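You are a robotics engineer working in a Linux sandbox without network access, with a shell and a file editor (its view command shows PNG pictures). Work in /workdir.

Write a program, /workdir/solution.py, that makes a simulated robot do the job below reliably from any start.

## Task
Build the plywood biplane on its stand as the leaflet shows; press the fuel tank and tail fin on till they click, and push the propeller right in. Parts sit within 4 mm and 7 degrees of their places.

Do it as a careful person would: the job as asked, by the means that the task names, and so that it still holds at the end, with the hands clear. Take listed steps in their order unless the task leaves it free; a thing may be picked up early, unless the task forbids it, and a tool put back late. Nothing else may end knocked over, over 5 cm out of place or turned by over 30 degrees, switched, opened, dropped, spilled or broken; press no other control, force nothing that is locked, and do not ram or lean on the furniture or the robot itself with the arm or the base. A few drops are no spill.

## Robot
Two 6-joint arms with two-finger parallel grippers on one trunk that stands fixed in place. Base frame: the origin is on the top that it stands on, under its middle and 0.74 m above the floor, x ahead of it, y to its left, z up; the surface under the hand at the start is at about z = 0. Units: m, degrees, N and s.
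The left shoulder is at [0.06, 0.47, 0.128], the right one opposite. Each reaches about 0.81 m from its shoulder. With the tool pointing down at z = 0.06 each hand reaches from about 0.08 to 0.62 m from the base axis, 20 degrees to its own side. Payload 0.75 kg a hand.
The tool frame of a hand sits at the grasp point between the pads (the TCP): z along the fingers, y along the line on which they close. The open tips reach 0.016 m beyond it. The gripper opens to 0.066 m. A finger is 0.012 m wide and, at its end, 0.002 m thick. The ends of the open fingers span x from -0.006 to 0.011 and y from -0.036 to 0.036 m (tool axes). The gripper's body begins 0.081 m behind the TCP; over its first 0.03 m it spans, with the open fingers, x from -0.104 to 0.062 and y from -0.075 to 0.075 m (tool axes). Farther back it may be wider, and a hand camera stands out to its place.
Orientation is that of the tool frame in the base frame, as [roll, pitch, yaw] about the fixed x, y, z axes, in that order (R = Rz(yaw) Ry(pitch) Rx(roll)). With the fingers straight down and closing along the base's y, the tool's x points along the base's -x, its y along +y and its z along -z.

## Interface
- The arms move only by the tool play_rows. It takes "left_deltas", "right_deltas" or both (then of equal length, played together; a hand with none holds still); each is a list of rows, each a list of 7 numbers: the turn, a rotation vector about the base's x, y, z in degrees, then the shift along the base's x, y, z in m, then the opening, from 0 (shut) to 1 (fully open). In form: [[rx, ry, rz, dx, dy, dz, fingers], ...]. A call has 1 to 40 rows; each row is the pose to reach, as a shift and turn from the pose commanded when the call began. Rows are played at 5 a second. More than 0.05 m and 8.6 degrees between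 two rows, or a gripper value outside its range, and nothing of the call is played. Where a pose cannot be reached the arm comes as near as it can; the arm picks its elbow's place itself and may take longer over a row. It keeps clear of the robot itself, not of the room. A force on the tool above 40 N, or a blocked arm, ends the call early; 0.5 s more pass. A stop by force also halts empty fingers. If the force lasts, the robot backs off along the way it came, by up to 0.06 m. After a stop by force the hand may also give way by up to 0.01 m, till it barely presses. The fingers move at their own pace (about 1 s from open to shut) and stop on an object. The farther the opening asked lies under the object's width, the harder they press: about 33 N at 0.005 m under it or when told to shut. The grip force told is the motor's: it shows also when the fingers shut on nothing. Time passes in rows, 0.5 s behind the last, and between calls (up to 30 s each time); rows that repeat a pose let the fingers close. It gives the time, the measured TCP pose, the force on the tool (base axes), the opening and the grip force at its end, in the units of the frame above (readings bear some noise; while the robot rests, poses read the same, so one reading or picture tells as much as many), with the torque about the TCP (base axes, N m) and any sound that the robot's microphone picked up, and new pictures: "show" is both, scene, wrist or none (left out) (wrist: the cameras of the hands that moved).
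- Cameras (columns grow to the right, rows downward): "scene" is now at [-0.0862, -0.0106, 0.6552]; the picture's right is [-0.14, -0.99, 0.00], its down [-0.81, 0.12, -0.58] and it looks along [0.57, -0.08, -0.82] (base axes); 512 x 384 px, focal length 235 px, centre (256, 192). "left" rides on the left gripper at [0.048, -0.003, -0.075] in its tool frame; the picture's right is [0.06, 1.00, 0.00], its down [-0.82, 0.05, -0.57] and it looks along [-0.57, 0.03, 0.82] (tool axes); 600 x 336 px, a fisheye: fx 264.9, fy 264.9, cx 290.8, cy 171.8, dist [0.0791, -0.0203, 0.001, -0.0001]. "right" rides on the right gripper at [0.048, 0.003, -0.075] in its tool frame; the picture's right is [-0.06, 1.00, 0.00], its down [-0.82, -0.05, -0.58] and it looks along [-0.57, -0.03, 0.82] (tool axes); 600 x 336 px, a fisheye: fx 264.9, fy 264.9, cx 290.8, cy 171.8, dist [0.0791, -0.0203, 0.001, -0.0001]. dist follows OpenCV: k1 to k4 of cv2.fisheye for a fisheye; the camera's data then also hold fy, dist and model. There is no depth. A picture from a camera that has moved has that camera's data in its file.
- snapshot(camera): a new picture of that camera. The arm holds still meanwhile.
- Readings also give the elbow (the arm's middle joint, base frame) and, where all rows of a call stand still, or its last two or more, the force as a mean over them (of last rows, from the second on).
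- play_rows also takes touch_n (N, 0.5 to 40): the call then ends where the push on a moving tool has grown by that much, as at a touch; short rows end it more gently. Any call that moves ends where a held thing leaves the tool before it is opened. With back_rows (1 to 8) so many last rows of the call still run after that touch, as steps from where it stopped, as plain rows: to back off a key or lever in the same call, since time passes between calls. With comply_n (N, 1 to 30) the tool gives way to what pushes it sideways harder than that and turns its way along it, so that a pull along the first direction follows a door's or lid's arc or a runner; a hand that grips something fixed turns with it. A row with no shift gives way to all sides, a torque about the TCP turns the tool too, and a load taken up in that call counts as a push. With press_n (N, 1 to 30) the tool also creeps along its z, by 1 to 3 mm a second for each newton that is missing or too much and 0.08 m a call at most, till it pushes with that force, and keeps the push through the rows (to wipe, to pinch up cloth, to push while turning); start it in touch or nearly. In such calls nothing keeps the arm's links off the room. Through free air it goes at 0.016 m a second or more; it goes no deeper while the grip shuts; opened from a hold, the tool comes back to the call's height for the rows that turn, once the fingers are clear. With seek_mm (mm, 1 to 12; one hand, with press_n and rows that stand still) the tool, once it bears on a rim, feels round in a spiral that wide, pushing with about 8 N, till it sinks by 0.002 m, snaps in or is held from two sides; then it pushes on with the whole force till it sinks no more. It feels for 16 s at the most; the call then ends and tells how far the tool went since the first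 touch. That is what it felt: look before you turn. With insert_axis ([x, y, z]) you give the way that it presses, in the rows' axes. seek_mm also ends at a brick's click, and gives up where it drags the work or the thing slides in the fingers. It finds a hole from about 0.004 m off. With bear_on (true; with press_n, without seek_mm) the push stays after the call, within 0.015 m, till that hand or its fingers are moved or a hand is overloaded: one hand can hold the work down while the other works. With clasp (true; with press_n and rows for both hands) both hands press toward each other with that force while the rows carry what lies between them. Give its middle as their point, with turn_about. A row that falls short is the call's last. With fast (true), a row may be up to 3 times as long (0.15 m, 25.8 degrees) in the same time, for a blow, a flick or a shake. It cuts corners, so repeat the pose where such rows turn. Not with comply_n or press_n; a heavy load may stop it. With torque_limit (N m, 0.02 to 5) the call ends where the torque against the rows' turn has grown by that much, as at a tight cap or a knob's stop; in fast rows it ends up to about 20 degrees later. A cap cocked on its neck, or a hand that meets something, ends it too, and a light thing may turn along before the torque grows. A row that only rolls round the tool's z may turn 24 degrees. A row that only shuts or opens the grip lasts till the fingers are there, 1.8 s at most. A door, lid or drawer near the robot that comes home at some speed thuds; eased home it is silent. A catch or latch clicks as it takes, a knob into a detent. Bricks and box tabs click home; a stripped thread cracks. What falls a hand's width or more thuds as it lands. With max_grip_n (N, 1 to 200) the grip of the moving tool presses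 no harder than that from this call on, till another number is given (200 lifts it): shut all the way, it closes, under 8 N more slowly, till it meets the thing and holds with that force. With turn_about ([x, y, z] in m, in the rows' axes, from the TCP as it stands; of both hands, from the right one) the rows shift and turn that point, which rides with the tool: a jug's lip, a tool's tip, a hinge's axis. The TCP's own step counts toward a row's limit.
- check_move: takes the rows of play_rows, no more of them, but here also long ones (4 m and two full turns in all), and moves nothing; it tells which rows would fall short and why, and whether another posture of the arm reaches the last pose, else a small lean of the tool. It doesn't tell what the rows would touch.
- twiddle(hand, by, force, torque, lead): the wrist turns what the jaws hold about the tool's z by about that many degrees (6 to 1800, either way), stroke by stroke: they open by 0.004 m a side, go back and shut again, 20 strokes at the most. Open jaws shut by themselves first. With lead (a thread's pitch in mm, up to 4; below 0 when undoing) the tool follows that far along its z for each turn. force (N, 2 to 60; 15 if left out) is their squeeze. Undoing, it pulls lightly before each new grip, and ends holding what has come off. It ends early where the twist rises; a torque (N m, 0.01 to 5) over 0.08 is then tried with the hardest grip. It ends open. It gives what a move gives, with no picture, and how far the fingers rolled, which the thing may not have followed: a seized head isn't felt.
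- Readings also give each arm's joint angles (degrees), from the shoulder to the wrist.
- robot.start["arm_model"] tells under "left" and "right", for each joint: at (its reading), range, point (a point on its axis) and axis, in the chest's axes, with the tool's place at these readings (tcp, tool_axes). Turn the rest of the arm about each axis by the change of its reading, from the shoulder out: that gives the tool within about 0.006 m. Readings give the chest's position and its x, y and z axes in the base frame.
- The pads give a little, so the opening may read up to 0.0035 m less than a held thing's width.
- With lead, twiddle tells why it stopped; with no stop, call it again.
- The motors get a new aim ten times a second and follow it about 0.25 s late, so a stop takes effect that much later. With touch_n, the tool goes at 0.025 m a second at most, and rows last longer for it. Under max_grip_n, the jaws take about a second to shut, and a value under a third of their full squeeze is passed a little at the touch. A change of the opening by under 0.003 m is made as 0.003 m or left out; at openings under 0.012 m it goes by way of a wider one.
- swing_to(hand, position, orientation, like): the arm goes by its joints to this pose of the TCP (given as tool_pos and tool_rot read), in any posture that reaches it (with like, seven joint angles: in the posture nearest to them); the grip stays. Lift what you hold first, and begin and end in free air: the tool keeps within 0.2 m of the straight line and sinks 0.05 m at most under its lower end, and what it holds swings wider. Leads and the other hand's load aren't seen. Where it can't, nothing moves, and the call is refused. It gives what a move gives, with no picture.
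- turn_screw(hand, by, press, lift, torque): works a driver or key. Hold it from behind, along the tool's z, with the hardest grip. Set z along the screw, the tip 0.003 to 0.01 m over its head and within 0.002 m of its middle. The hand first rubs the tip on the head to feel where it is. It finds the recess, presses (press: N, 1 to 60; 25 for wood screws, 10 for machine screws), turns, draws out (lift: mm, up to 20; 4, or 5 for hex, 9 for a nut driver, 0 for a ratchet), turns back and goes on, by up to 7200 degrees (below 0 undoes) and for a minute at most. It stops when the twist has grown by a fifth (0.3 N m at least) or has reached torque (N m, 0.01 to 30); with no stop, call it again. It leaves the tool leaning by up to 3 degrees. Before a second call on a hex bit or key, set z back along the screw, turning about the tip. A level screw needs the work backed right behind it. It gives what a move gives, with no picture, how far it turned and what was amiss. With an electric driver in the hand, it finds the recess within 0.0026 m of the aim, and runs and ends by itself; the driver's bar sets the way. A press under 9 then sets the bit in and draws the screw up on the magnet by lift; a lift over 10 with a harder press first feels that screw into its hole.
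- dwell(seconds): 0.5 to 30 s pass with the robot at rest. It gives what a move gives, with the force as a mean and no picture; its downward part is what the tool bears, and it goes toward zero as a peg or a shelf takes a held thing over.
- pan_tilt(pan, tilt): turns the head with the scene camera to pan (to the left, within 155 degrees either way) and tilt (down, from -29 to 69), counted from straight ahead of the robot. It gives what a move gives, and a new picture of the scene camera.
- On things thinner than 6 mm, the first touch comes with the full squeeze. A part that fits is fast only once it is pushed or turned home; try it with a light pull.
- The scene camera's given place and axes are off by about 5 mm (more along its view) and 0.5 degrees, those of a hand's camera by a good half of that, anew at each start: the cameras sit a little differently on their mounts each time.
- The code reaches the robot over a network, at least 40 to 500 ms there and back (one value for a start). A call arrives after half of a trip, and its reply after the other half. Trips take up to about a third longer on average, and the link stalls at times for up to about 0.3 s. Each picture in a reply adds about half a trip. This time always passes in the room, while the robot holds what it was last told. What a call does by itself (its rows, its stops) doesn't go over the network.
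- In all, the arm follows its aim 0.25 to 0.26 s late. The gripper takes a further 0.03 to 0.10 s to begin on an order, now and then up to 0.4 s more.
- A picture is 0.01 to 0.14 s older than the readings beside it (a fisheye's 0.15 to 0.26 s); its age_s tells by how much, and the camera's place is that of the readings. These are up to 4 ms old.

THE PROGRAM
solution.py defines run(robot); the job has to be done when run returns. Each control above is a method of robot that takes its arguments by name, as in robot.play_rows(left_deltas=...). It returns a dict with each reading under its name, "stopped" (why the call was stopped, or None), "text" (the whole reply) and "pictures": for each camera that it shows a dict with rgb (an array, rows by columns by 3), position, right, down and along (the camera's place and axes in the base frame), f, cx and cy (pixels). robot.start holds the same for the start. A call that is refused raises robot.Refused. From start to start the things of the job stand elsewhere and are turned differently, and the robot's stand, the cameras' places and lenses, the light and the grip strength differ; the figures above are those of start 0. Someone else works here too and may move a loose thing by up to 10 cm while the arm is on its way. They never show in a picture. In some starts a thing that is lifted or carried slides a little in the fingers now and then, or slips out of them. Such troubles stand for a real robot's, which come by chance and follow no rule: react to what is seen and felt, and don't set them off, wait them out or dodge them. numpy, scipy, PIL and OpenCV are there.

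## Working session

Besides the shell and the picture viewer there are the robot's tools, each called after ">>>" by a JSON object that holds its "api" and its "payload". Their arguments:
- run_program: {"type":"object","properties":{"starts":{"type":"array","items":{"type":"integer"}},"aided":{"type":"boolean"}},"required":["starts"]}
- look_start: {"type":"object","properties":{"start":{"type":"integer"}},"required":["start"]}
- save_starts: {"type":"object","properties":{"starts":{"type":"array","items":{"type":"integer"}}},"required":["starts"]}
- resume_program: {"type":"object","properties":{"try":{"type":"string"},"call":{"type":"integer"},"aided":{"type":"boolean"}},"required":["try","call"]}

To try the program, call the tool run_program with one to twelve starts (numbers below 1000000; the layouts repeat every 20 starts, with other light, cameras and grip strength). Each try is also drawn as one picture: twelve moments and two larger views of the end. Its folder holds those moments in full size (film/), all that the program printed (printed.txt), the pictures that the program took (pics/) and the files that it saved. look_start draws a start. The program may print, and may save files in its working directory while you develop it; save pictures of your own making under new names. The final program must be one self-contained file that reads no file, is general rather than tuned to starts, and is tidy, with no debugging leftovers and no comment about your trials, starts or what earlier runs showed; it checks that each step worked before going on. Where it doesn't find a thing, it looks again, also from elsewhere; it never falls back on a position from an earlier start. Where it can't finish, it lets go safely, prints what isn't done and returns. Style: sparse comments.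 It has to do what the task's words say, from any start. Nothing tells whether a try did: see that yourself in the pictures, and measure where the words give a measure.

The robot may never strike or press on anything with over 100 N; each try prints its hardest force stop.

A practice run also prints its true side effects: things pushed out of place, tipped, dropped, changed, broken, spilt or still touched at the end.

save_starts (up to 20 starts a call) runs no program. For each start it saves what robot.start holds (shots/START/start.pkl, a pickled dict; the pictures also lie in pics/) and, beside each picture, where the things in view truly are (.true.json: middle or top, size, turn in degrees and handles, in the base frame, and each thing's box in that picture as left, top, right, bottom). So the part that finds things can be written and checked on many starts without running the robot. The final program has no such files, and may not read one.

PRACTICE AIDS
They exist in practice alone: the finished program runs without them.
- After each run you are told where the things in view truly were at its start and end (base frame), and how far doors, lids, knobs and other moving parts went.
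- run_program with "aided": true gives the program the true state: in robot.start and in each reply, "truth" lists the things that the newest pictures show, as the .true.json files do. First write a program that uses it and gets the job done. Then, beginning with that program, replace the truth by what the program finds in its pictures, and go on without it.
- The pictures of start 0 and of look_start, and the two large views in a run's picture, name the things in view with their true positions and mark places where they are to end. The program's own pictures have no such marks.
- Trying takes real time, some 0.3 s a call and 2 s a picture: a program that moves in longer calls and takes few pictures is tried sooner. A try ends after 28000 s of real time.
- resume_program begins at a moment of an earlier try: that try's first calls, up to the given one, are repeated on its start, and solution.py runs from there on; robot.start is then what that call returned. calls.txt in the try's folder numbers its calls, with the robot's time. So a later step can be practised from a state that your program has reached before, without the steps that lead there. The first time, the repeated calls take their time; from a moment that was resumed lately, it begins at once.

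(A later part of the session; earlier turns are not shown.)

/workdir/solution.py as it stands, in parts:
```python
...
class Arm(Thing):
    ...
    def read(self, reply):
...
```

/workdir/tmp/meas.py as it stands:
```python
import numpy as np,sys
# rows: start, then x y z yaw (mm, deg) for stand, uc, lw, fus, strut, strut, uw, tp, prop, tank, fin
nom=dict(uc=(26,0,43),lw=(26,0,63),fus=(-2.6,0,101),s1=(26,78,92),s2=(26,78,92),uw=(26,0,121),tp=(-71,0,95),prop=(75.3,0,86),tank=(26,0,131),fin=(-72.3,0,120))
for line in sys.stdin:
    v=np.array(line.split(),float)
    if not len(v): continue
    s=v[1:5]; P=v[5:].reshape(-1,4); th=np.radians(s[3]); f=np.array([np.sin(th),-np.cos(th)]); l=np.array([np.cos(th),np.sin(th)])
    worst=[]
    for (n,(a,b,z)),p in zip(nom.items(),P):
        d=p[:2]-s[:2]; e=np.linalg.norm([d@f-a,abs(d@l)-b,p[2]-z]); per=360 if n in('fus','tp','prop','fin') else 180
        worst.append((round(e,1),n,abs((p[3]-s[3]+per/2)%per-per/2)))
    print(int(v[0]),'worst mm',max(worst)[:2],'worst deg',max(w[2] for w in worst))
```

>>> {"api": "run_program", "payload": {"starts": [535,536,537,538,539,540,541,542,543,544,545,546]}}

```text
start 535: the program ran to its end; ended at 1052 s after 468 calls; force stops 0; side effects: none; picture: runs/077_start535/film.png
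truly, at the start (base frame, m): biplane stand middle [0.286, -0.029, 0.041], turned -94.0 degrees; undercarriage middle [0.248, -0.239, 0.04], turned -98.0 degrees; lower wing middle [0.264, 0.243, 0.028], turned -85.0 degrees; fuselage middle [0.34, -0.304, 0.051], turned 172.0 degrees; wing strut middle [0.239, -0.321, 0.036], turned -98.0 degrees; wing strut middle [0.233, -0.358, 0.036], turned -98.0 degrees; upper wing middle [0.336, 0.249, 0.028], turned -85.0 degrees; tailplane middle [0.186, 0.307, 0.028], turned -85.0 degrees; propeller middle [0.244, -0.397, 0.043], turned -8.0 degrees; fuel tank middle [0.159, 0.171, 0.018], turned 98.0 degrees; tail fin middle [0.261, 0.086, 0.006], turned -31.0 degrees; fuselage parts board middle [0.286, -0.311, 0.025], turned -98.0 degrees; biplane leaflet middle [0.539, 0.001, 0.133], turned -96.0 degrees; wing parts board middle [0.269, 0.243, 0.013], turned -85.0 degrees
truly, at the end (base frame, m): biplane stand middle [0.286, -0.031, 0.041], turned -93.0 degrees; undercarriage middle [0.26, -0.029, 0.043], turned -93.0 degrees; lower wing middle [0.26, -0.029, 0.063], turned -94.0 degrees; fuselage middle [0.289, -0.031, 0.101], turned -94.0 degrees; wing strut middle [0.255, -0.107, 0.092], turned -94.0 degrees; wing strut middle [0.265, 0.048, 0.092], turned -94.0 degrees; upper wing middle [0.26, -0.029, 0.121], turned -94.0 degrees; tailplane middle [0.357, -0.035, 0.095], turned -94.0 degrees; propeller middle [0.21, -0.026, 0.086], turned -95.0 degrees; fuel tank middle [0.26, -0.029, 0.131], turned -93.0 degrees; tail fin middle [0.358, -0.035, 0.12], turned -94.0 degrees; fuselage parts board middle [0.285, -0.312, 0.025], turned -98.0 degrees; wing parts board middle [0.269, 0.243, 0.013], turned -85.0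 degrees; biplane leaflet middle [0.539, 0.001, 0.133], turned -96.0 degrees
The biplane is built.

start 536: the program ran to its end; ended at 1824 s after 655 calls; force stops 0; side effects: none; picture: runs/077_start536/film.png
truly, at the start (base frame, m): biplane stand middle [0.324, 0.061, 0.041], turned -117.0 degrees; undercarriage middle [0.277, -0.122, 0.04], turned -94.0 degrees; lower wing middle [0.297, 0.391, 0.028], turned -79.0 degrees; fuselage middle [0.373, -0.179, 0.051], turned 176.0 degrees; wing strut middle [0.273, -0.204, 0.036], turned -94.0 degrees; wing strut middle [0.271, -0.242, 0.036], turned -94.0 degrees; upper wing middle [0.369, 0.405, 0.028], turned -79.0 degrees; tailplane middle [0.214, 0.448, 0.028], turned -79.0 degrees; propeller middle [0.284, -0.279, 0.043], turned -4.0 degrees; fuel tank middle [0.232, 0.356, 0.023], turned 11.0 degrees; tail fin middle [0.283, 0.232, 0.006], turned -81.0 degrees; fuselage parts board middle [0.32, -0.191, 0.025], turned -94.0 degrees; wing parts board middle [0.302, 0.392, 0.013], turned -79.0 degrees; biplane leaflet middle [0.602, 0.09, 0.133], turned -88.0 degrees
truly, at the end (base frame, m): biplane stand middle [0.322, 0.058, 0.041], turned -116.0 degrees; undercarriage middle [0.299, 0.069, 0.043], turned -116.0 degrees; lower wing middle [0.299, 0.069, 0.063], turned -115.0 degrees; fuselage middle [0.324, 0.057, 0.101], turned -116.0 degrees; wing strut middle [0.265, -0.001, 0.092], turned 65.0 degrees; wing strut middle [0.332, 0.14, 0.092], turned -115.0 degrees; upper wing middle [0.299, 0.069, 0.121], turned -115.0 degrees; tailplane middle [0.385, 0.027, 0.095], turned -116.0 degrees; propeller middle [0.253, 0.092, 0.086], turned -116.0 degrees; fuel tank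 middle [0.298, 0.069, 0.131], turned 64.0 degrees; tail fin middle [0.387, 0.026, 0.12], turned -116.0 degrees; wing parts board middle [0.302, 0.392, 0.013], turned -79.0 degrees; fuselage parts board middle [0.319, -0.189, 0.025], turned -93.0 degrees; biplane leaflet middle [0.602, 0.09, 0.133], turned -88.0 degrees
the lower wing is not where it should be
the fingers did not close on the strut
the fingers did not close on the strut
the fingers did not close on the strut
the fingers did not close on the strut
The biplane is built.

start 537: the program ran to its end; ended at 886 s after 408 calls; force stops 0; side effects: none; picture: runs/077_start537/film.png
truly, at the start (base frame, m): biplane stand middle [0.285, 0.077, 0.041], turned 89.0 degrees; undercarriage middle [0.311, -0.128, 0.04], turned -88.0 degrees; lower wing middle [0.328, 0.439, 0.028], turned -90.0 degrees; fuselage middle [0.413, -0.175, 0.051], turned -178.0 degrees; wing strut middle [0.316, -0.21, 0.036], turned -88.0 degrees; wing strut middle [0.317, -0.248, 0.036], turned -88.0 degrees; upper wing middle [0.401, 0.439, 0.028], turned -90.0 degrees; tailplane middle [0.258, 0.512, 0.028], turned -90.0 degrees; propeller middle [0.335, -0.284, 0.043], turned 2.0 degrees; fuel tank middle [0.192, 0.434, 0.007], turned -107.0 degrees; tail fin middle [0.153, 0.268, 0.006], turned -55.0 degrees; wing parts board middle [0.333, 0.439, 0.013], turned -90.0 degrees; fuselage parts board middle [0.361, -0.192, 0.025], turned -88.0 degrees; biplane leaflet middle [0.606, 0.045, 0.133], turned -89.0 degrees
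truly, at the end (base frame, m): biplane stand middle [0.282, 0.072, 0.041], turned 87.0 degrees; undercarriage middle [0.309, 0.071, 0.043], turned -93.0 degrees; lower wing middle [0.308, 0.071, 0.063], turned -93.0 degrees; fuselage middle [0.28, 0.072, 0.101], turned 88.0 degrees; wing strut middle [0.313, 0.149, 0.092], turned 87.0 degrees; wing strut middle [0.304, -0.007, 0.092], turned -93.0 degrees; upper wing middle [0.308, 0.071, 0.121], turned -93.0 degrees; tailplane middle [0.212, 0.074, 0.095], turned 89.0 degrees; propeller middle [0.358, 0.069, 0.086], turned 87.0 degrees; fuel tank middle [0.309, 0.071, 0.131], turned -92.0 degrees; tail fin middle [0.21, 0.074, 0.12], turned 89.0 degrees; wing parts board middle [0.333, 0.439, 0.013], turned -90.0 degrees; fuselage parts board middle [0.358, -0.194, 0.025], turned -88.0 degrees; biplane leaflet middle [0.606, 0.045, 0.133], turned -89.0 degrees
The biplane is built.

start 538: the program ran to its end; ended at 1174 s after 466 calls; force stops 0; side effects: none; picture: runs/077_start538/film.png
truly, at the start (base frame, m): biplane stand middle [0.297, 0.077, 0.041], turned -100.0 degrees; undercarriage middle [0.362, -0.335, 0.036], turned 172.0 degrees; lower wing middle [0.334, 0.433, 0.028], turned -79.0 degrees; fuselage middle [0.446, 0.169, 0.035], turned 3.0 degrees; wing strut middle [0.304, -0.181, 0.036], turned -92.0 degrees; wing strut middle [0.303, -0.219, 0.036], turned -92.0 degrees; upper wing middle [0.406, 0.447, 0.028], turned -79.0 degrees; tailplane middle [0.251, 0.49, 0.028], turned -79.0 degrees; propeller middle [0.317, -0.256, 0.043], turned -2.0 degrees; fuel tank middle [0.292, 0.261, 0.007], turned 53.0 degrees; tail fin middle [0.253, 0.191, 0.006],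 turned -174.0 degrees; fuselage parts board middle [0.351, -0.167, 0.025], turned -92.0 degrees; wing parts board middle [0.339, 0.434, 0.013], turned -79.0 degrees; biplane leaflet middle [0.604, 0.146, 0.133], turned -93.0 degrees
truly, at the end (base frame, m): biplane stand middle [0.294, 0.072, 0.041], turned -99.0 degrees; undercarriage middle [0.269, 0.077, 0.043], turned -99.0 degrees; lower wing middle [0.269, 0.077, 0.063], turned -99.0 degrees; fuselage middle [0.297, 0.072, 0.101], turned -99.0 degrees; wing strut middle [0.257, -0.001, 0.092], turned -99.0 degrees; wing strut middle [0.281, 0.154, 0.092], turned -99.0 degrees; upper wing middle [0.269, 0.076, 0.121], turned -99.0 degrees; tailplane middle [0.365, 0.061, 0.095], turned -99.0 degrees; propeller middle [0.22, 0.084, 0.086], turned -99.0 degrees; fuel tank middle [0.269, 0.076, 0.131], turned 81.0 degrees; tail fin middle [0.366, 0.061, 0.12], turned -99.0 degrees; wing parts board middle [0.339, 0.434, 0.013], turned -79.0 degrees; fuselage parts board middle [0.35, -0.168, 0.025], turned -92.0 degrees; biplane leaflet middle [0.604, 0.146, 0.133], turned -93.0 degrees
The biplane is built.

start 539: the program ran to its end; ended at 1085 s after 492 calls; force stops 0; side effects: none; picture: runs/077_start539/film.png
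truly, at the start (base frame, m): biplane stand middle [0.278, -0.049, 0.041], turned 89.0 degrees; undercarriage middle [0.116, -0.16, 0.036], turned 63.0 degrees; lower wing middle [0.27, 0.259, 0.028], turned -58.0 degrees; fuselage middle [0.177, -0.342, 0.035], turned -178.0 degrees; wing strut middle [0.29, -0.36, 0.036], turned -88.0 degrees; wing strut middle [0.291, -0.398, 0.036], turned -88.0 degrees; upper wing middle [0.332, 0.298, 0.028], turned -58.0 degrees; tailplane middle [0.172, 0.282, 0.028], turned -58.0 degrees; propeller middle [0.308, -0.434, 0.043], turned 2.0 degrees; fuel tank middle [0.214, 0.152, 0.016], turned 87.0 degrees; tail fin middle [0.208, 0.118, 0.006], turned 121.0 degrees; fuselage parts board middle [0.336, -0.343, 0.025], turned -88.0 degrees; wing parts board middle [0.274, 0.261, 0.013], turned -58.0 degrees; biplane leaflet middle [0.616, -0.034, 0.133], turned -88.0 degrees
truly, at the end (base frame, m): biplane stand middle [0.278, -0.052, 0.041], turned 87.0 degrees; undercarriage middle [0.304, -0.053, 0.043], turned -93.0 degrees; lower wing middle [0.304, -0.053, 0.063], turned 88.0 degrees; fuselage middle [0.275, -0.052, 0.101], turned 88.0 degrees; wing strut middle [0.307, 0.025, 0.092], turned -92.0 degrees; wing strut middle [0.301, -0.131, 0.092], turned -92.0 degrees; upper wing middle [0.304, -0.053, 0.121], turned -92.0 degrees; tailplane middle [0.207, -0.05, 0.095], turned 89.0 degrees; propeller middle [0.354, -0.055, 0.086], turned 89.0 degrees; fuel tank middle [0.304, -0.053, 0.131], turned 88.0 degrees; tail fin middle [0.205, -0.049, 0.12], turned 88.0 degrees; fuselage parts board middle [0.335, -0.343, 0.025], turned -89.0 degrees; wing parts board middle [0.274, 0.261, 0.013], turned -58.0 degrees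; biplane leaflet middle [0.616, -0.034, 0.133], turned -88.0 degrees
The biplane is built.

start 540: the program ran to its end; ended at 928 s after 420 calls; force stops 0; side effects: none; picture: runs/077_start540/film.png
truly, at the start (base frame, m): biplane stand middle [0.252, -0.013, 0.041], turned 118.0 degrees; undercarriage middle [0.281, -0.161, 0.036], turned 176.0 degrees; lower wing middle [0.275, 0.263, 0.028], turned -91.0 degrees; fuselage middle [0.29, -0.547, 0.035], turned -94.0 degrees; wing strut middle [0.247, -0.376, 0.036], turned -93.0 degrees; wing strut middle [0.244, -0.414, 0.036], turned -93.0 degrees; upper wing middle [0.348, 0.262, 0.028], turned -91.0 degrees; tailplane middle [0.206, 0.336, 0.028], turned -91.0 degrees; propeller middle [0.258, -0.452, 0.043], turned -3.0 degrees; fuel tank middle [0.135, 0.202, 0.007], turned 89.0 degrees; tail fin middle [0.203, 0.177, 0.038], turned -1.0 degrees; wing parts board middle [0.28, 0.263, 0.013], turned -91.0 degrees; biplane leaflet middle [0.534, -0.045, 0.133], turned -93.0 degrees; fuselage parts board middle [0.293, -0.363, 0.025], turned -93.0 degrees
truly, at the end (base frame, m): biplane stand middle [0.252, -0.016, 0.041], turned 117.0 degrees; undercarriage middle [0.275, -0.003, 0.043], turned 117.0 degrees; lower wing middle [0.274, -0.003, 0.063], turned -63.0 degrees; fuselage middle [0.249, -0.017, 0.101], turned 118.0 degrees; wing strut middle [0.238, 0.066, 0.092], turned 118.0 degrees; wing strut middle [0.311, -0.073, 0.092], turned -63.0 degrees; upper wing middle [0.274, -0.004, 0.121], turned -62.0 degrees; tailplane middle [0.189, -0.048, 0.095], turned 118.0 degrees; propeller middle [0.318, 0.02, 0.086], turned 119.0 degrees; fuel tank middle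 [0.275, -0.003, 0.131], turned -62.0 degrees; tail fin middle [0.187, -0.049, 0.12], turned 118.0 degrees; fuselage parts board middle [0.292, -0.363, 0.025], turned -94.0 degrees; wing parts board middle [0.28, 0.263, 0.013], turned -91.0 degrees; biplane leaflet middle [0.534, -0.045, 0.133], turned -93.0 degrees
The biplane is built.

start 541: the program ran to its end; ended at 959 s after 440 calls; force stops 0; side effects: none; picture: runs/077_start541/film.png
truly, at the start (base frame, m): biplane stand middle [0.328, 0.07, 0.041], turned -101.0 degrees; undercarriage middle [0.294, -0.165, 0.04], turned -83.0 degrees; lower wing middle [0.33, 0.356, 0.028], turned -94.0 degrees; fuselage middle [0.167, -0.164, 0.035], turned -166.0 degrees; wing strut middle [0.307, -0.246, 0.036], turned -83.0 degrees; wing strut middle [0.312, -0.284, 0.036], turned -83.0 degrees; upper wing middle [0.403, 0.35, 0.028], turned -94.0 degrees; tailplane middle [0.265, 0.433, 0.028], turned -94.0 degrees; propeller middle [0.332, -0.318, 0.043], turned 7.0 degrees; fuel tank middle [0.194, 0.308, 0.007], turned 14.0 degrees; tail fin middle [0.17, 0.223, 0.006], turned -116.0 degrees; wing parts board middle [0.335, 0.355, 0.013], turned -94.0 degrees; fuselage parts board middle [0.35, -0.224, 0.025], turned -83.0 degrees; biplane leaflet middle [0.602, 0.047, 0.133], turned -93.0 degrees
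truly, at the end (base frame, m): biplane stand middle [0.326, 0.066, 0.041], turned -100.0 degrees; undercarriage middle [0.3, 0.07, 0.043], turned -100.0 degrees; lower wing middle [0.3, 0.07, 0.063], turned -100.0 degrees; fuselage middle [0.328, 0.065, 0.101], turned -100.0 degrees; wing strut middle [0.287, -0.007, 0.092], turned -100.0 degrees; wing strut middle [0.313, 0.147, 0.092], turned -100.0 degrees; upper wing middle [0.3, 0.07, 0.121], turned -100.0 degrees; tailplane middle [0.395, 0.053, 0.095], turned -100.0 degrees; propeller middle [0.251, 0.079, 0.086], turned -101.0 degrees; fuel tank middle [0.3, 0.07, 0.131], turned 80.0 degrees; tail fin middle [0.397, 0.053, 0.12], turned -100.0 degrees; wing parts board middle [0.335, 0.355, 0.013], turned -94.0 degrees; fuselage parts board middle [0.349, -0.225, 0.025], turned -82.0 degrees; biplane leaflet middle [0.602, 0.047, 0.133], turned -93.0 degrees
The biplane is built.

start 542: the program ran to its end; ended at 1047 s after 464 calls; force stops 0; side effects: none; picture: runs/077_start542/film.png
truly, at the start (base frame, m): biplane stand middle [0.299, 0.051, 0.041], turned 159.0 degrees; undercarriage middle [0.118, -0.034, 0.036], turned -122.0 degrees; lower wing middle [0.281, 0.391, 0.028], turned -93.0 degrees; fuselage middle [0.322, -0.239, 0.051], turned -178.0 degrees; wing strut middle [0.225, -0.273, 0.036], turned -88.0 degrees; wing strut middle [0.226, -0.311, 0.036], turned -88.0 degrees; upper wing middle [0.354, 0.388, 0.028], turned -93.0 degrees; tailplane middle [0.213, 0.467, 0.028], turned -93.0 degrees; propeller middle [0.243, -0.347, 0.043], turned 2.0 degrees; fuel tank middle [0.168, 0.298, 0.015], turned -94.0 degrees; tail fin middle [0.166, 0.157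, 0.006], turned 32.0 degrees; biplane leaflet middle [0.524, 0.098, 0.133], turned -93.0 degrees; fuselage parts board middle [0.27, -0.256, 0.025], turned -88.0 degrees; wing parts board middle [0.286, 0.391, 0.013], turned -93.0 degrees
truly, at the end (base frame, m): biplane stand middle [0.299, 0.049, 0.041], turned 159.0 degrees; undercarriage middle [0.308, 0.074, 0.043], turned 159.0 degrees; lower wing middle [0.308, 0.074, 0.063], turned -21.0 degrees; fuselage middle [0.297, 0.047, 0.101], turned 159.0 degrees; wing strut middle [0.235, 0.102, 0.092], turned -21.0 degrees; wing strut middle [0.38, 0.046, 0.092], turned -21.0 degrees; upper wing middle [0.307, 0.074, 0.121], turned -21.0 degrees; tailplane middle [0.272, -0.016, 0.095], turned 159.0 degrees; propeller middle [0.326, 0.12, 0.086], turned 158.0 degrees; fuel tank middle [0.307, 0.074, 0.131], turned -22.0 degrees; tail fin middle [0.272, -0.018, 0.12], turned 159.0 degrees; wing parts board middle [0.286, 0.391, 0.013], turned -93.0 degrees; fuselage parts board middle [0.27, -0.256, 0.025], turned -89.0 degrees; biplane leaflet middle [0.524, 0.098, 0.133], turned -93.0 degrees
The biplane is built.

start 543: the program ran to its end; ended at 1186 s after 505 calls; force stops 0; side effects: none; picture: runs/077_start543/film.png
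truly, at the start (base frame, m): biplane stand middle [0.305, 0.044, 0.041], turned 93.0 degrees; undercarriage middle [0.153, -0.343, 0.036], turned 90.0 degrees; lower wing middle [0.27, 0.344, 0.028], turned -108.0 degrees; fuselage middle [0.14, -0.102, 0.035], turned 177.0 degrees; wing strut middle [0.24, -0.277, 0.036], turned -91.0 degrees; wing strut middle [0.24, -0.315, 0.036], turned -91.0 degrees; upper wing middle [0.339, 0.322, 0.028], turned -108.0 degrees; tailplane middle [0.224, 0.435, 0.028], turned -108.0 degrees; propeller middle [0.256, -0.351, 0.043], turned -1.0 degrees; fuel tank middle [0.157, 0.367, 0.007], turned 52.0 degrees; tail fin middle [0.21, 0.198, 0.006], turned 143.0 degrees; wing parts board middle [0.274, 0.343, 0.013], turned -108.0 degrees; biplane leaflet middle [0.546, 0.076, 0.133], turned -92.0 degrees; fuselage parts board middle [0.287, -0.261, 0.025], turned -91.0 degrees
truly, at the end (base frame, m): biplane stand middle [0.303, 0.042, 0.041], turned 92.0 degrees; undercarriage middle [0.33, 0.043, 0.043], turned -88.0 degrees; lower wing middle [0.33, 0.042, 0.063], turned -88.0 degrees; fuselage middle [0.301, 0.041, 0.101], turned 92.0 degrees; wing strut middle [0.327, 0.12, 0.092], turned 92.0 degrees; wing strut middle [0.332, -0.035, 0.092], turned -88.0 degrees; upper wing middle [0.329, 0.043, 0.121], turned -88.0 degrees; tailplane middle [0.233, 0.038, 0.095], turned 93.0 degrees; propeller middle [0.379, 0.044, 0.086], turned 92.0 degrees; fuel tank middle [0.33, 0.043, 0.131], turned 92.0 degrees; tail fin middle [0.231, 0.039, 0.12], turned 92.0 degrees; wing parts board middle [0.274, 0.343, 0.013], turned -108.0 degrees; fuselage parts board middle [0.286, -0.261, 0.025], turned -91.0 degrees; biplane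 leaflet middle [0.546, 0.076, 0.133], turned -92.0 degrees
The biplane is built.

start 544: the program ran to its end; ended at 1041 s after 507 calls; force stops 0; side effects: none; picture: runs/077_start544/film.png
truly, at the start (base frame, m): biplane stand middle [0.248, -0.054, 0.041], turned -91.0 degrees; undercarriage middle [0.252, -0.292, 0.04], turned -86.0 degrees; lower wing middle [0.291, 0.18, 0.028], turned -86.0 degrees; fuselage middle [0.251, -0.171, 0.035], turned -72.0 degrees; wing strut middle [0.26, -0.374, 0.036], turned -86.0 degrees; wing strut middle [0.262, -0.412, 0.036], turned -86.0 degrees; upper wing middle [0.364, 0.185, 0.028], turned -86.0 degrees; tailplane middle [0.216, 0.248, 0.028], turned -86.0 degrees; propeller middle [0.281, -0.447, 0.043], turned 4.0 degrees; fuel tank middle [0.222, 0.154, 0.023], turned 4.0 degrees; tail fin middle [0.127, 0.126, 0.006], turned -52.0 degrees; wing parts board middle [0.296, 0.181, 0.013], turned -86.0 degrees; biplane leaflet middle [0.568, -0.005, 0.133], turned -89.0 degrees; fuselage parts board middle [0.304, -0.355, 0.025], turned -86.0 degrees
truly, at the end (base frame, m): biplane stand middle [0.248, -0.056, 0.041], turned -91.0 degrees; undercarriage middle [0.221, -0.055, 0.043], turned -91.0 degrees; lower wing middle [0.221, -0.055, 0.063], turned -89.0 degrees; fuselage middle [0.25, -0.055, 0.101], turned -90.0 degrees; wing strut middle [0.222, -0.134, 0.092], turned -89.0 degrees; wing strut middle [0.221, 0.023, 0.092], turned -90.0 degrees; upper wing middle [0.222, -0.055, 0.121], turned -90.0 degrees; tailplane middle [0.318, -0.056, 0.095], turned -90.0 degrees; propeller middle [0.171, -0.055, 0.086], turned -89.0 degrees; fuel tank middle [0.221,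 -0.055, 0.131], turned -90.0 degrees; tail fin middle [0.32, -0.056, 0.12], turned -89.0 degrees; fuselage parts board middle [0.304, -0.355, 0.025], turned -86.0 degrees; wing parts board middle [0.296, 0.181, 0.013], turned -86.0 degrees; biplane leaflet middle [0.568, -0.005, 0.133], turned -89.0 degrees
The biplane is built.

start 545: the program ran to its end; ended at 1049 s after 482 calls; force stops 0; side effects: none; picture: runs/077_start545/film.png
truly, at the start (base frame, m): biplane stand middle [0.318, -0.022, 0.041], turned 159.0 degrees; undercarriage middle [0.301, -0.227, 0.04], turned -95.0 degrees; lower wing middle [0.341, 0.3, 0.028], turned -91.0 degrees; fuselage middle [0.396, -0.286, 0.051], turned 175.0 degrees; wing strut middle [0.296, -0.308, 0.036], turned -95.0 degrees; wing strut middle [0.292, -0.346, 0.036], turned -95.0 degrees; upper wing middle [0.414, 0.298, 0.028], turned -91.0 degrees; tailplane middle [0.271, 0.374, 0.028], turned -91.0 degrees; propeller middle [0.305, -0.384, 0.043], turned -5.0 degrees; fuel tank middle [0.274, 0.211, 0.023], turned -106.0 degrees; tail fin middle [0.362, 0.132, 0.006], turned -140.0 degrees; fuselage parts board middle [0.343, -0.297, 0.025], turned -95.0 degrees; biplane leaflet middle [0.585, 0.051, 0.133], turned -86.0 degrees; wing parts board middle [0.346, 0.3, 0.013], turned -91.0 degrees
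truly, at the end (base frame, m): biplane stand middle [0.316, -0.026, 0.041], turned 160.0 degrees; undercarriage middle [0.325, -0.001, 0.043], turned -20.0 degrees; lower wing middle [0.325, -0.001, 0.063], turned -19.0 degrees; fuselage middle [0.315, -0.028, 0.101], turned 160.0 degrees; wing strut middle [0.251, 0.024, 0.092], turned -19.0 degrees; wing strut middle [0.399, -0.027, 0.092], turned -19.0 degrees; upper wing middle [0.325, -0.001, 0.121], turned -19.0 degrees; tailplane middle [0.291, -0.092, 0.095], turned 160.0 degrees; propeller middle [0.342, 0.045, 0.086], turned 160.0 degrees; fuel tank middle [0.325, -0.001, 0.131], turned -20.0 degrees; tail fin middle [0.29, -0.093, 0.12], turned 160.0 degrees; fuselage parts board middle [0.34, -0.298, 0.025], turned -95.0 degrees; wing parts board middle [0.346, 0.3, 0.013], turned -91.0 degrees; biplane leaflet middle [0.585, 0.051, 0.133], turned -86.0 degrees
The biplane is built.

start 546: the program ran to its end; ended at 1065 s after 440 calls; force stops 0; side effects: none; picture: runs/077_start546/film.png
truly, at the start (base frame, m): biplane stand middle [0.301, 0.059, 0.041], turned -69.0 degrees; undercarriage middle [0.055, -0.098, 0.036], turned 94.0 degrees; lower wing middle [0.332, 0.326, 0.028], turned -94.0 degrees; fuselage middle [0.372, -0.19, 0.051], turned -164.0 degrees; wing strut middle [0.286, -0.246, 0.036], turned -74.0 degrees; wing strut middle [0.296, -0.283, 0.036], turned -74.0 degrees; upper wing middle [0.405, 0.321, 0.028], turned -94.0 degrees; tailplane middle [0.266, 0.402, 0.028], turned -94.0 degrees; propeller middle [0.321, -0.314, 0.043], turned 16.0 degrees; fuel tank middle [0.189, 0.376, 0.007], turned 151.0 degrees; tail fin middle [0.196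, 0.222, 0.009], turned -152.0 degrees; wing parts board middle [0.337, 0.325, 0.013], turned -94.0 degrees; fuselage parts board middle [0.326, -0.219, 0.025], turned -74.0 degrees; biplane leaflet middle [0.598, 0.067, 0.133], turned -95.0 degrees
truly, at the end (base frame, m): biplane stand middle [0.301, 0.057, 0.041], turned -69.0 degrees; undercarriage middle [0.277, 0.048, 0.043], turned -69.0 degrees; lower wing middle [0.277, 0.048, 0.063], turned -69.0 degrees; fuselage middle [0.303, 0.058, 0.101], turned -68.0 degrees; wing strut middle [0.304, -0.025, 0.092], turned -69.0 degrees; wing strut middle [0.248, 0.12, 0.092], turned -69.0 degrees; upper wing middle [0.276, 0.048, 0.121], turned -69.0 degrees; tailplane middle [0.367, 0.084, 0.095], turned -68.0 degrees; propeller middle [0.231, 0.029, 0.086], turned -67.0 degrees; fuel tank middle [0.277, 0.048, 0.131], turned 112.0 degrees; tail fin middle [0.368, 0.084, 0.12], turned -68.0 degrees; wing parts board middle [0.337, 0.325, 0.013], turned -94.0 degrees; fuselage parts board middle [0.325, -0.22, 0.025], turned -75.0 degrees; biplane leaflet middle [0.598, 0.067, 0.133], turned -95.0 degrees
The biplane is built.
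```

```bash
cd /workdir; python3 tmp/meas.py <<'EOF'
535 286 -31 41 -93  260 -29 43 -93  260 -29 63 -94  289 -31 101 -94  255 -107 92 -94  265 48 92 -94  260 -29 121 -94  357 -35 95 -94  210 -26 86 -95  260 -29 131 -93  358 -35 120 -94
536 322 58 41 -116  299 69 43 -116  299 69 63 -115  324 57 101 -116  265 -1 92 65  332 140 92 -115  299 69 121 -115  385 27 95 -116  253 92 86 -116  298 69 131 64  387 26 120 -116
537 282 72 41 87  309 71 43 -93  308 71 63 -93  280 72 101 88  313 149 92 87  304 -7 92 -93  308 71 121 -93  212 74 95 89  358 69 86 87  309 71 131 -92  210 74 120 89
538 294 72 41 -99  269 77 43 -99  269 77 63 -99  297 72 101 -99  257 -1 92 -99  281 154 92 -99  269 76 121 -99  365 61 95 -99  220 84 86 -99  269 76 131 81  366 61 120 -99
539 278 -52 41 87  304 -53 43 -93  304 -53 63 88  275 -52 101 88  307 25 92 -92  301 -131 92 -92  304 -53 121 -92  207 -50 95 89  354 -55 86 89  304 -53 131 88  205 -49 120 88
540 252 -16 41 117  275 -3 43 117  274 -3 63 -63  249 -17 101 118  238 66 92 118  311 -73 92 -63  274 -4 121 -62  189 -48 95 118  318 20 86 119  275 -3 131 -62  187 -49 120 118
541 326 66 41 -100  300 70 43 -100  300 70 63 -100  328 65 101 -100  287 -7 92 -100  313 147 92 -100  300 70 121 -100  395 53 95 -100  251 79 86 -101  300 70 131 80  397 53 120 -100
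542 299 49 41 159  308 74 43 159  308 74 63 -21  297 47 101 159  235 102 92 -21  380 46 92 -21  307 74 121 -21  272 -16 95 159  326 120 86 158  307 74 131 -22  272 -18 120 159
543 303 42 41 92  330 43 43 -88  330 42 63 -88  301 41 101 92  327 120 92 92  332 -35 92 -88  329 43 121 -88  233 38 95 93  379 44 86 92  330 43 131 92  231 39 120 92
544 248 -56 41 -91  221 -55 43 -91  221 -55 63 -89  250 -55 101 -90  222 -134 92 -89  221 23 92 -90  222 -55 121 -90  318 -56 95 -90  171 -55 86 -89  221 -55 131 -90  320 -56 120 -89
545 316 -26 41 160  325 -1 43 -20  325 -1 63 -19  315 -28 101 160  251 24 92 -19  399 -27 92 -19  325 -1 121 -19  291 -92 95 160  342 45 86 160  325 -1 131 -20  290 -93 120 160
546 301 57 41 -69  277 48 43 -69  277 48 63 -69  303 58 101 -68  304 -25 92 -69  248 120 92 -69  276 48 121 -69  367 84 95 -68  231 29 86 -67  277 48 131 112  368 84 120 -68
EOF
grep -l "left the tool" runs/07[4-7]_*/printed.txt | wc -l; grep -h "left the tool" runs/07[4-7]_*/printed.txt | wc -l; cat runs/07[4-7]_*/printed.txt | cut -c1-50 | sed 's/row [0-9]*//' | sort | uniq -c | sort -rn
python3 - <<'EOF'
import cv2,numpy as np
a=[cv2.imread(f'/workdir/runs/{r}/film.png')[:600] for r in ('077_start536','074_start506')]
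cv2.imwrite('/workdir/tmp/o.png',np.vstack(a))
EOF
```

```text
535 worst mm (np.float64(1.3), 'prop') worst deg 2.0
536 worst mm (np.float64(1.7), 'prop') worst deg 1.0
537 worst mm (np.float64(1.9), 'tp') worst deg 2.0
538 worst mm (np.float64(1.2), 'uc') worst deg 0.0
539 worst mm (np.float64(1.7), 'tp') worst deg 2.0
540 worst mm (np.float64(2.1), 'prop') worst deg 2.0
541 worst mm (np.float64(1.1), 'tp') worst deg 1.0
542 worst mm (np.float64(2.0), 'tp') worst deg 1.0
543 worst mm (np.float64(1.8), 'tp') worst deg 1.0
544 worst mm (np.float64(2.4), 's2') worst deg 2.0
545 worst mm (np.float64(1.6), 'fin') worst deg 1.0
546 worst mm (np.float64(1.6), 'tp') worst deg 2.0
10
11
     48 The biplane is built.
      5 a move ended early: stopped in  (left hand):
      4 the fingers did not close on the strut
      3 a move ended early: stopped in  (left hand): 
      2 the upper wing is not home
      2 the strut has turned in the fingers
      2 the lower wing is not where it should be
      2 a move ended early: stopped in  (right hand)
      2 a move ended early: out of reach
      1 the tank is not where it should be
      1 the tailplane has turned in the fingers
      1 the strut is not home
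      1 the propeller does not go on
      1 the fuselage is not where it should be
      1 the fingers did not close on the tank
      1 the fingers did not close on the fin
      1 the fin does not go on
      1 a move ended early: stopped in  (right hand):
```

View /workdir/tmp/o.png

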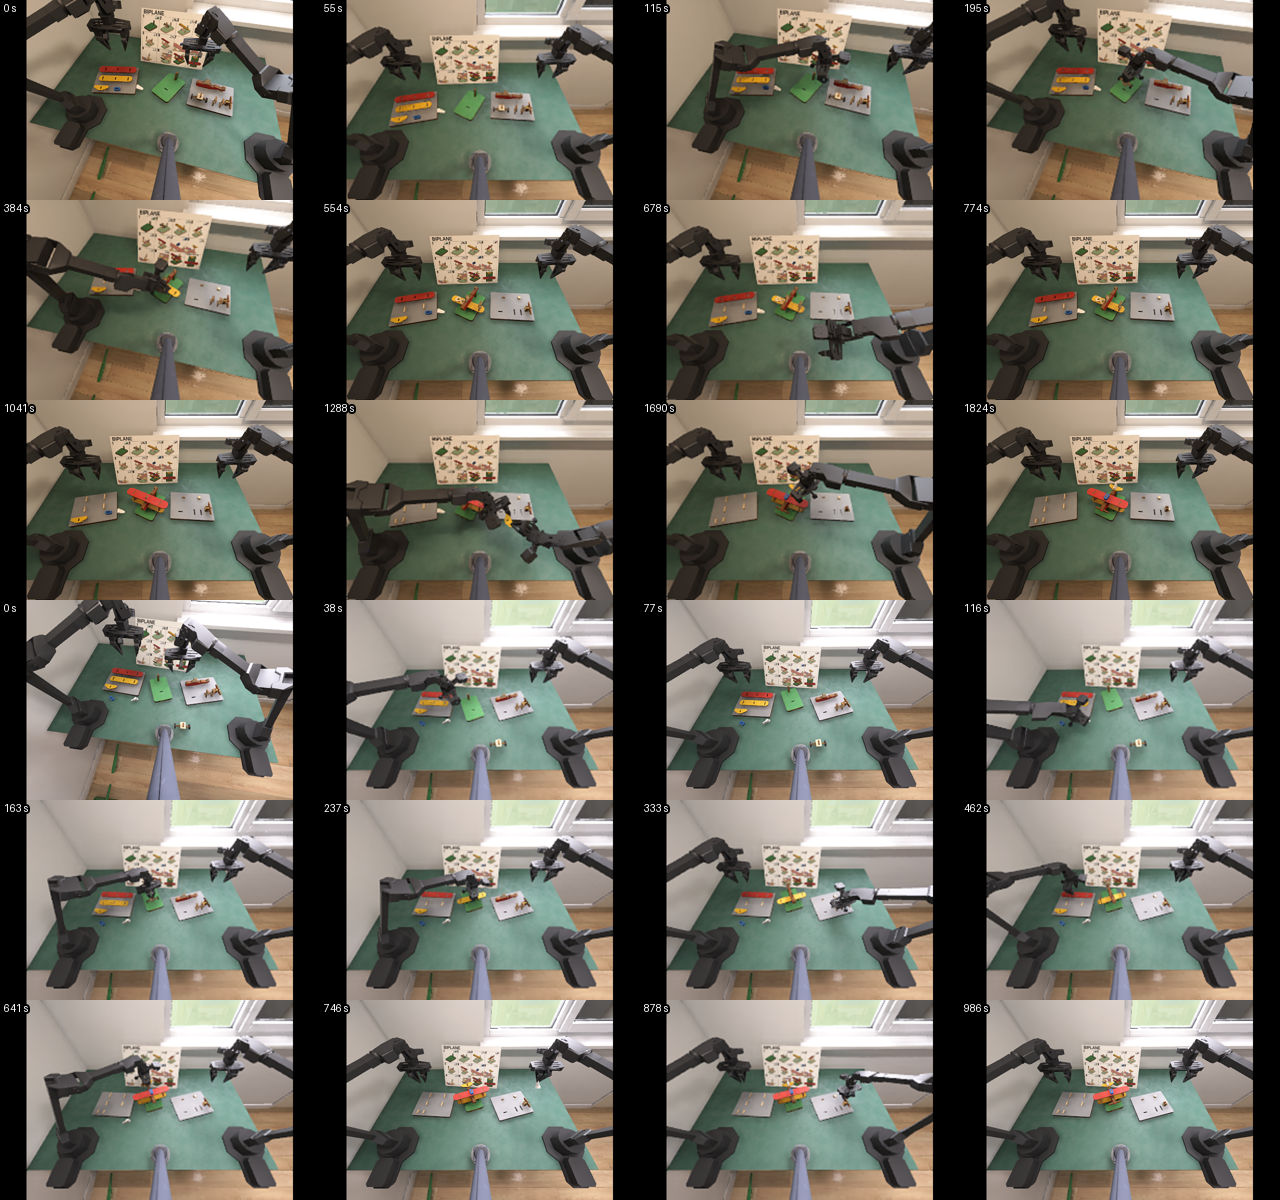

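```bash
cd /workdir && cmp solution.py tmp/bundle_074.py && echo same && wc -l solution.py && python3 -c "import ast;ast.parse(open('solution.py').read());print('parses')" && grep -nE "open\(|np\.load|imread|pickle|truth" solution.py | head
```

```text
same
2526 solution.py
parses
```

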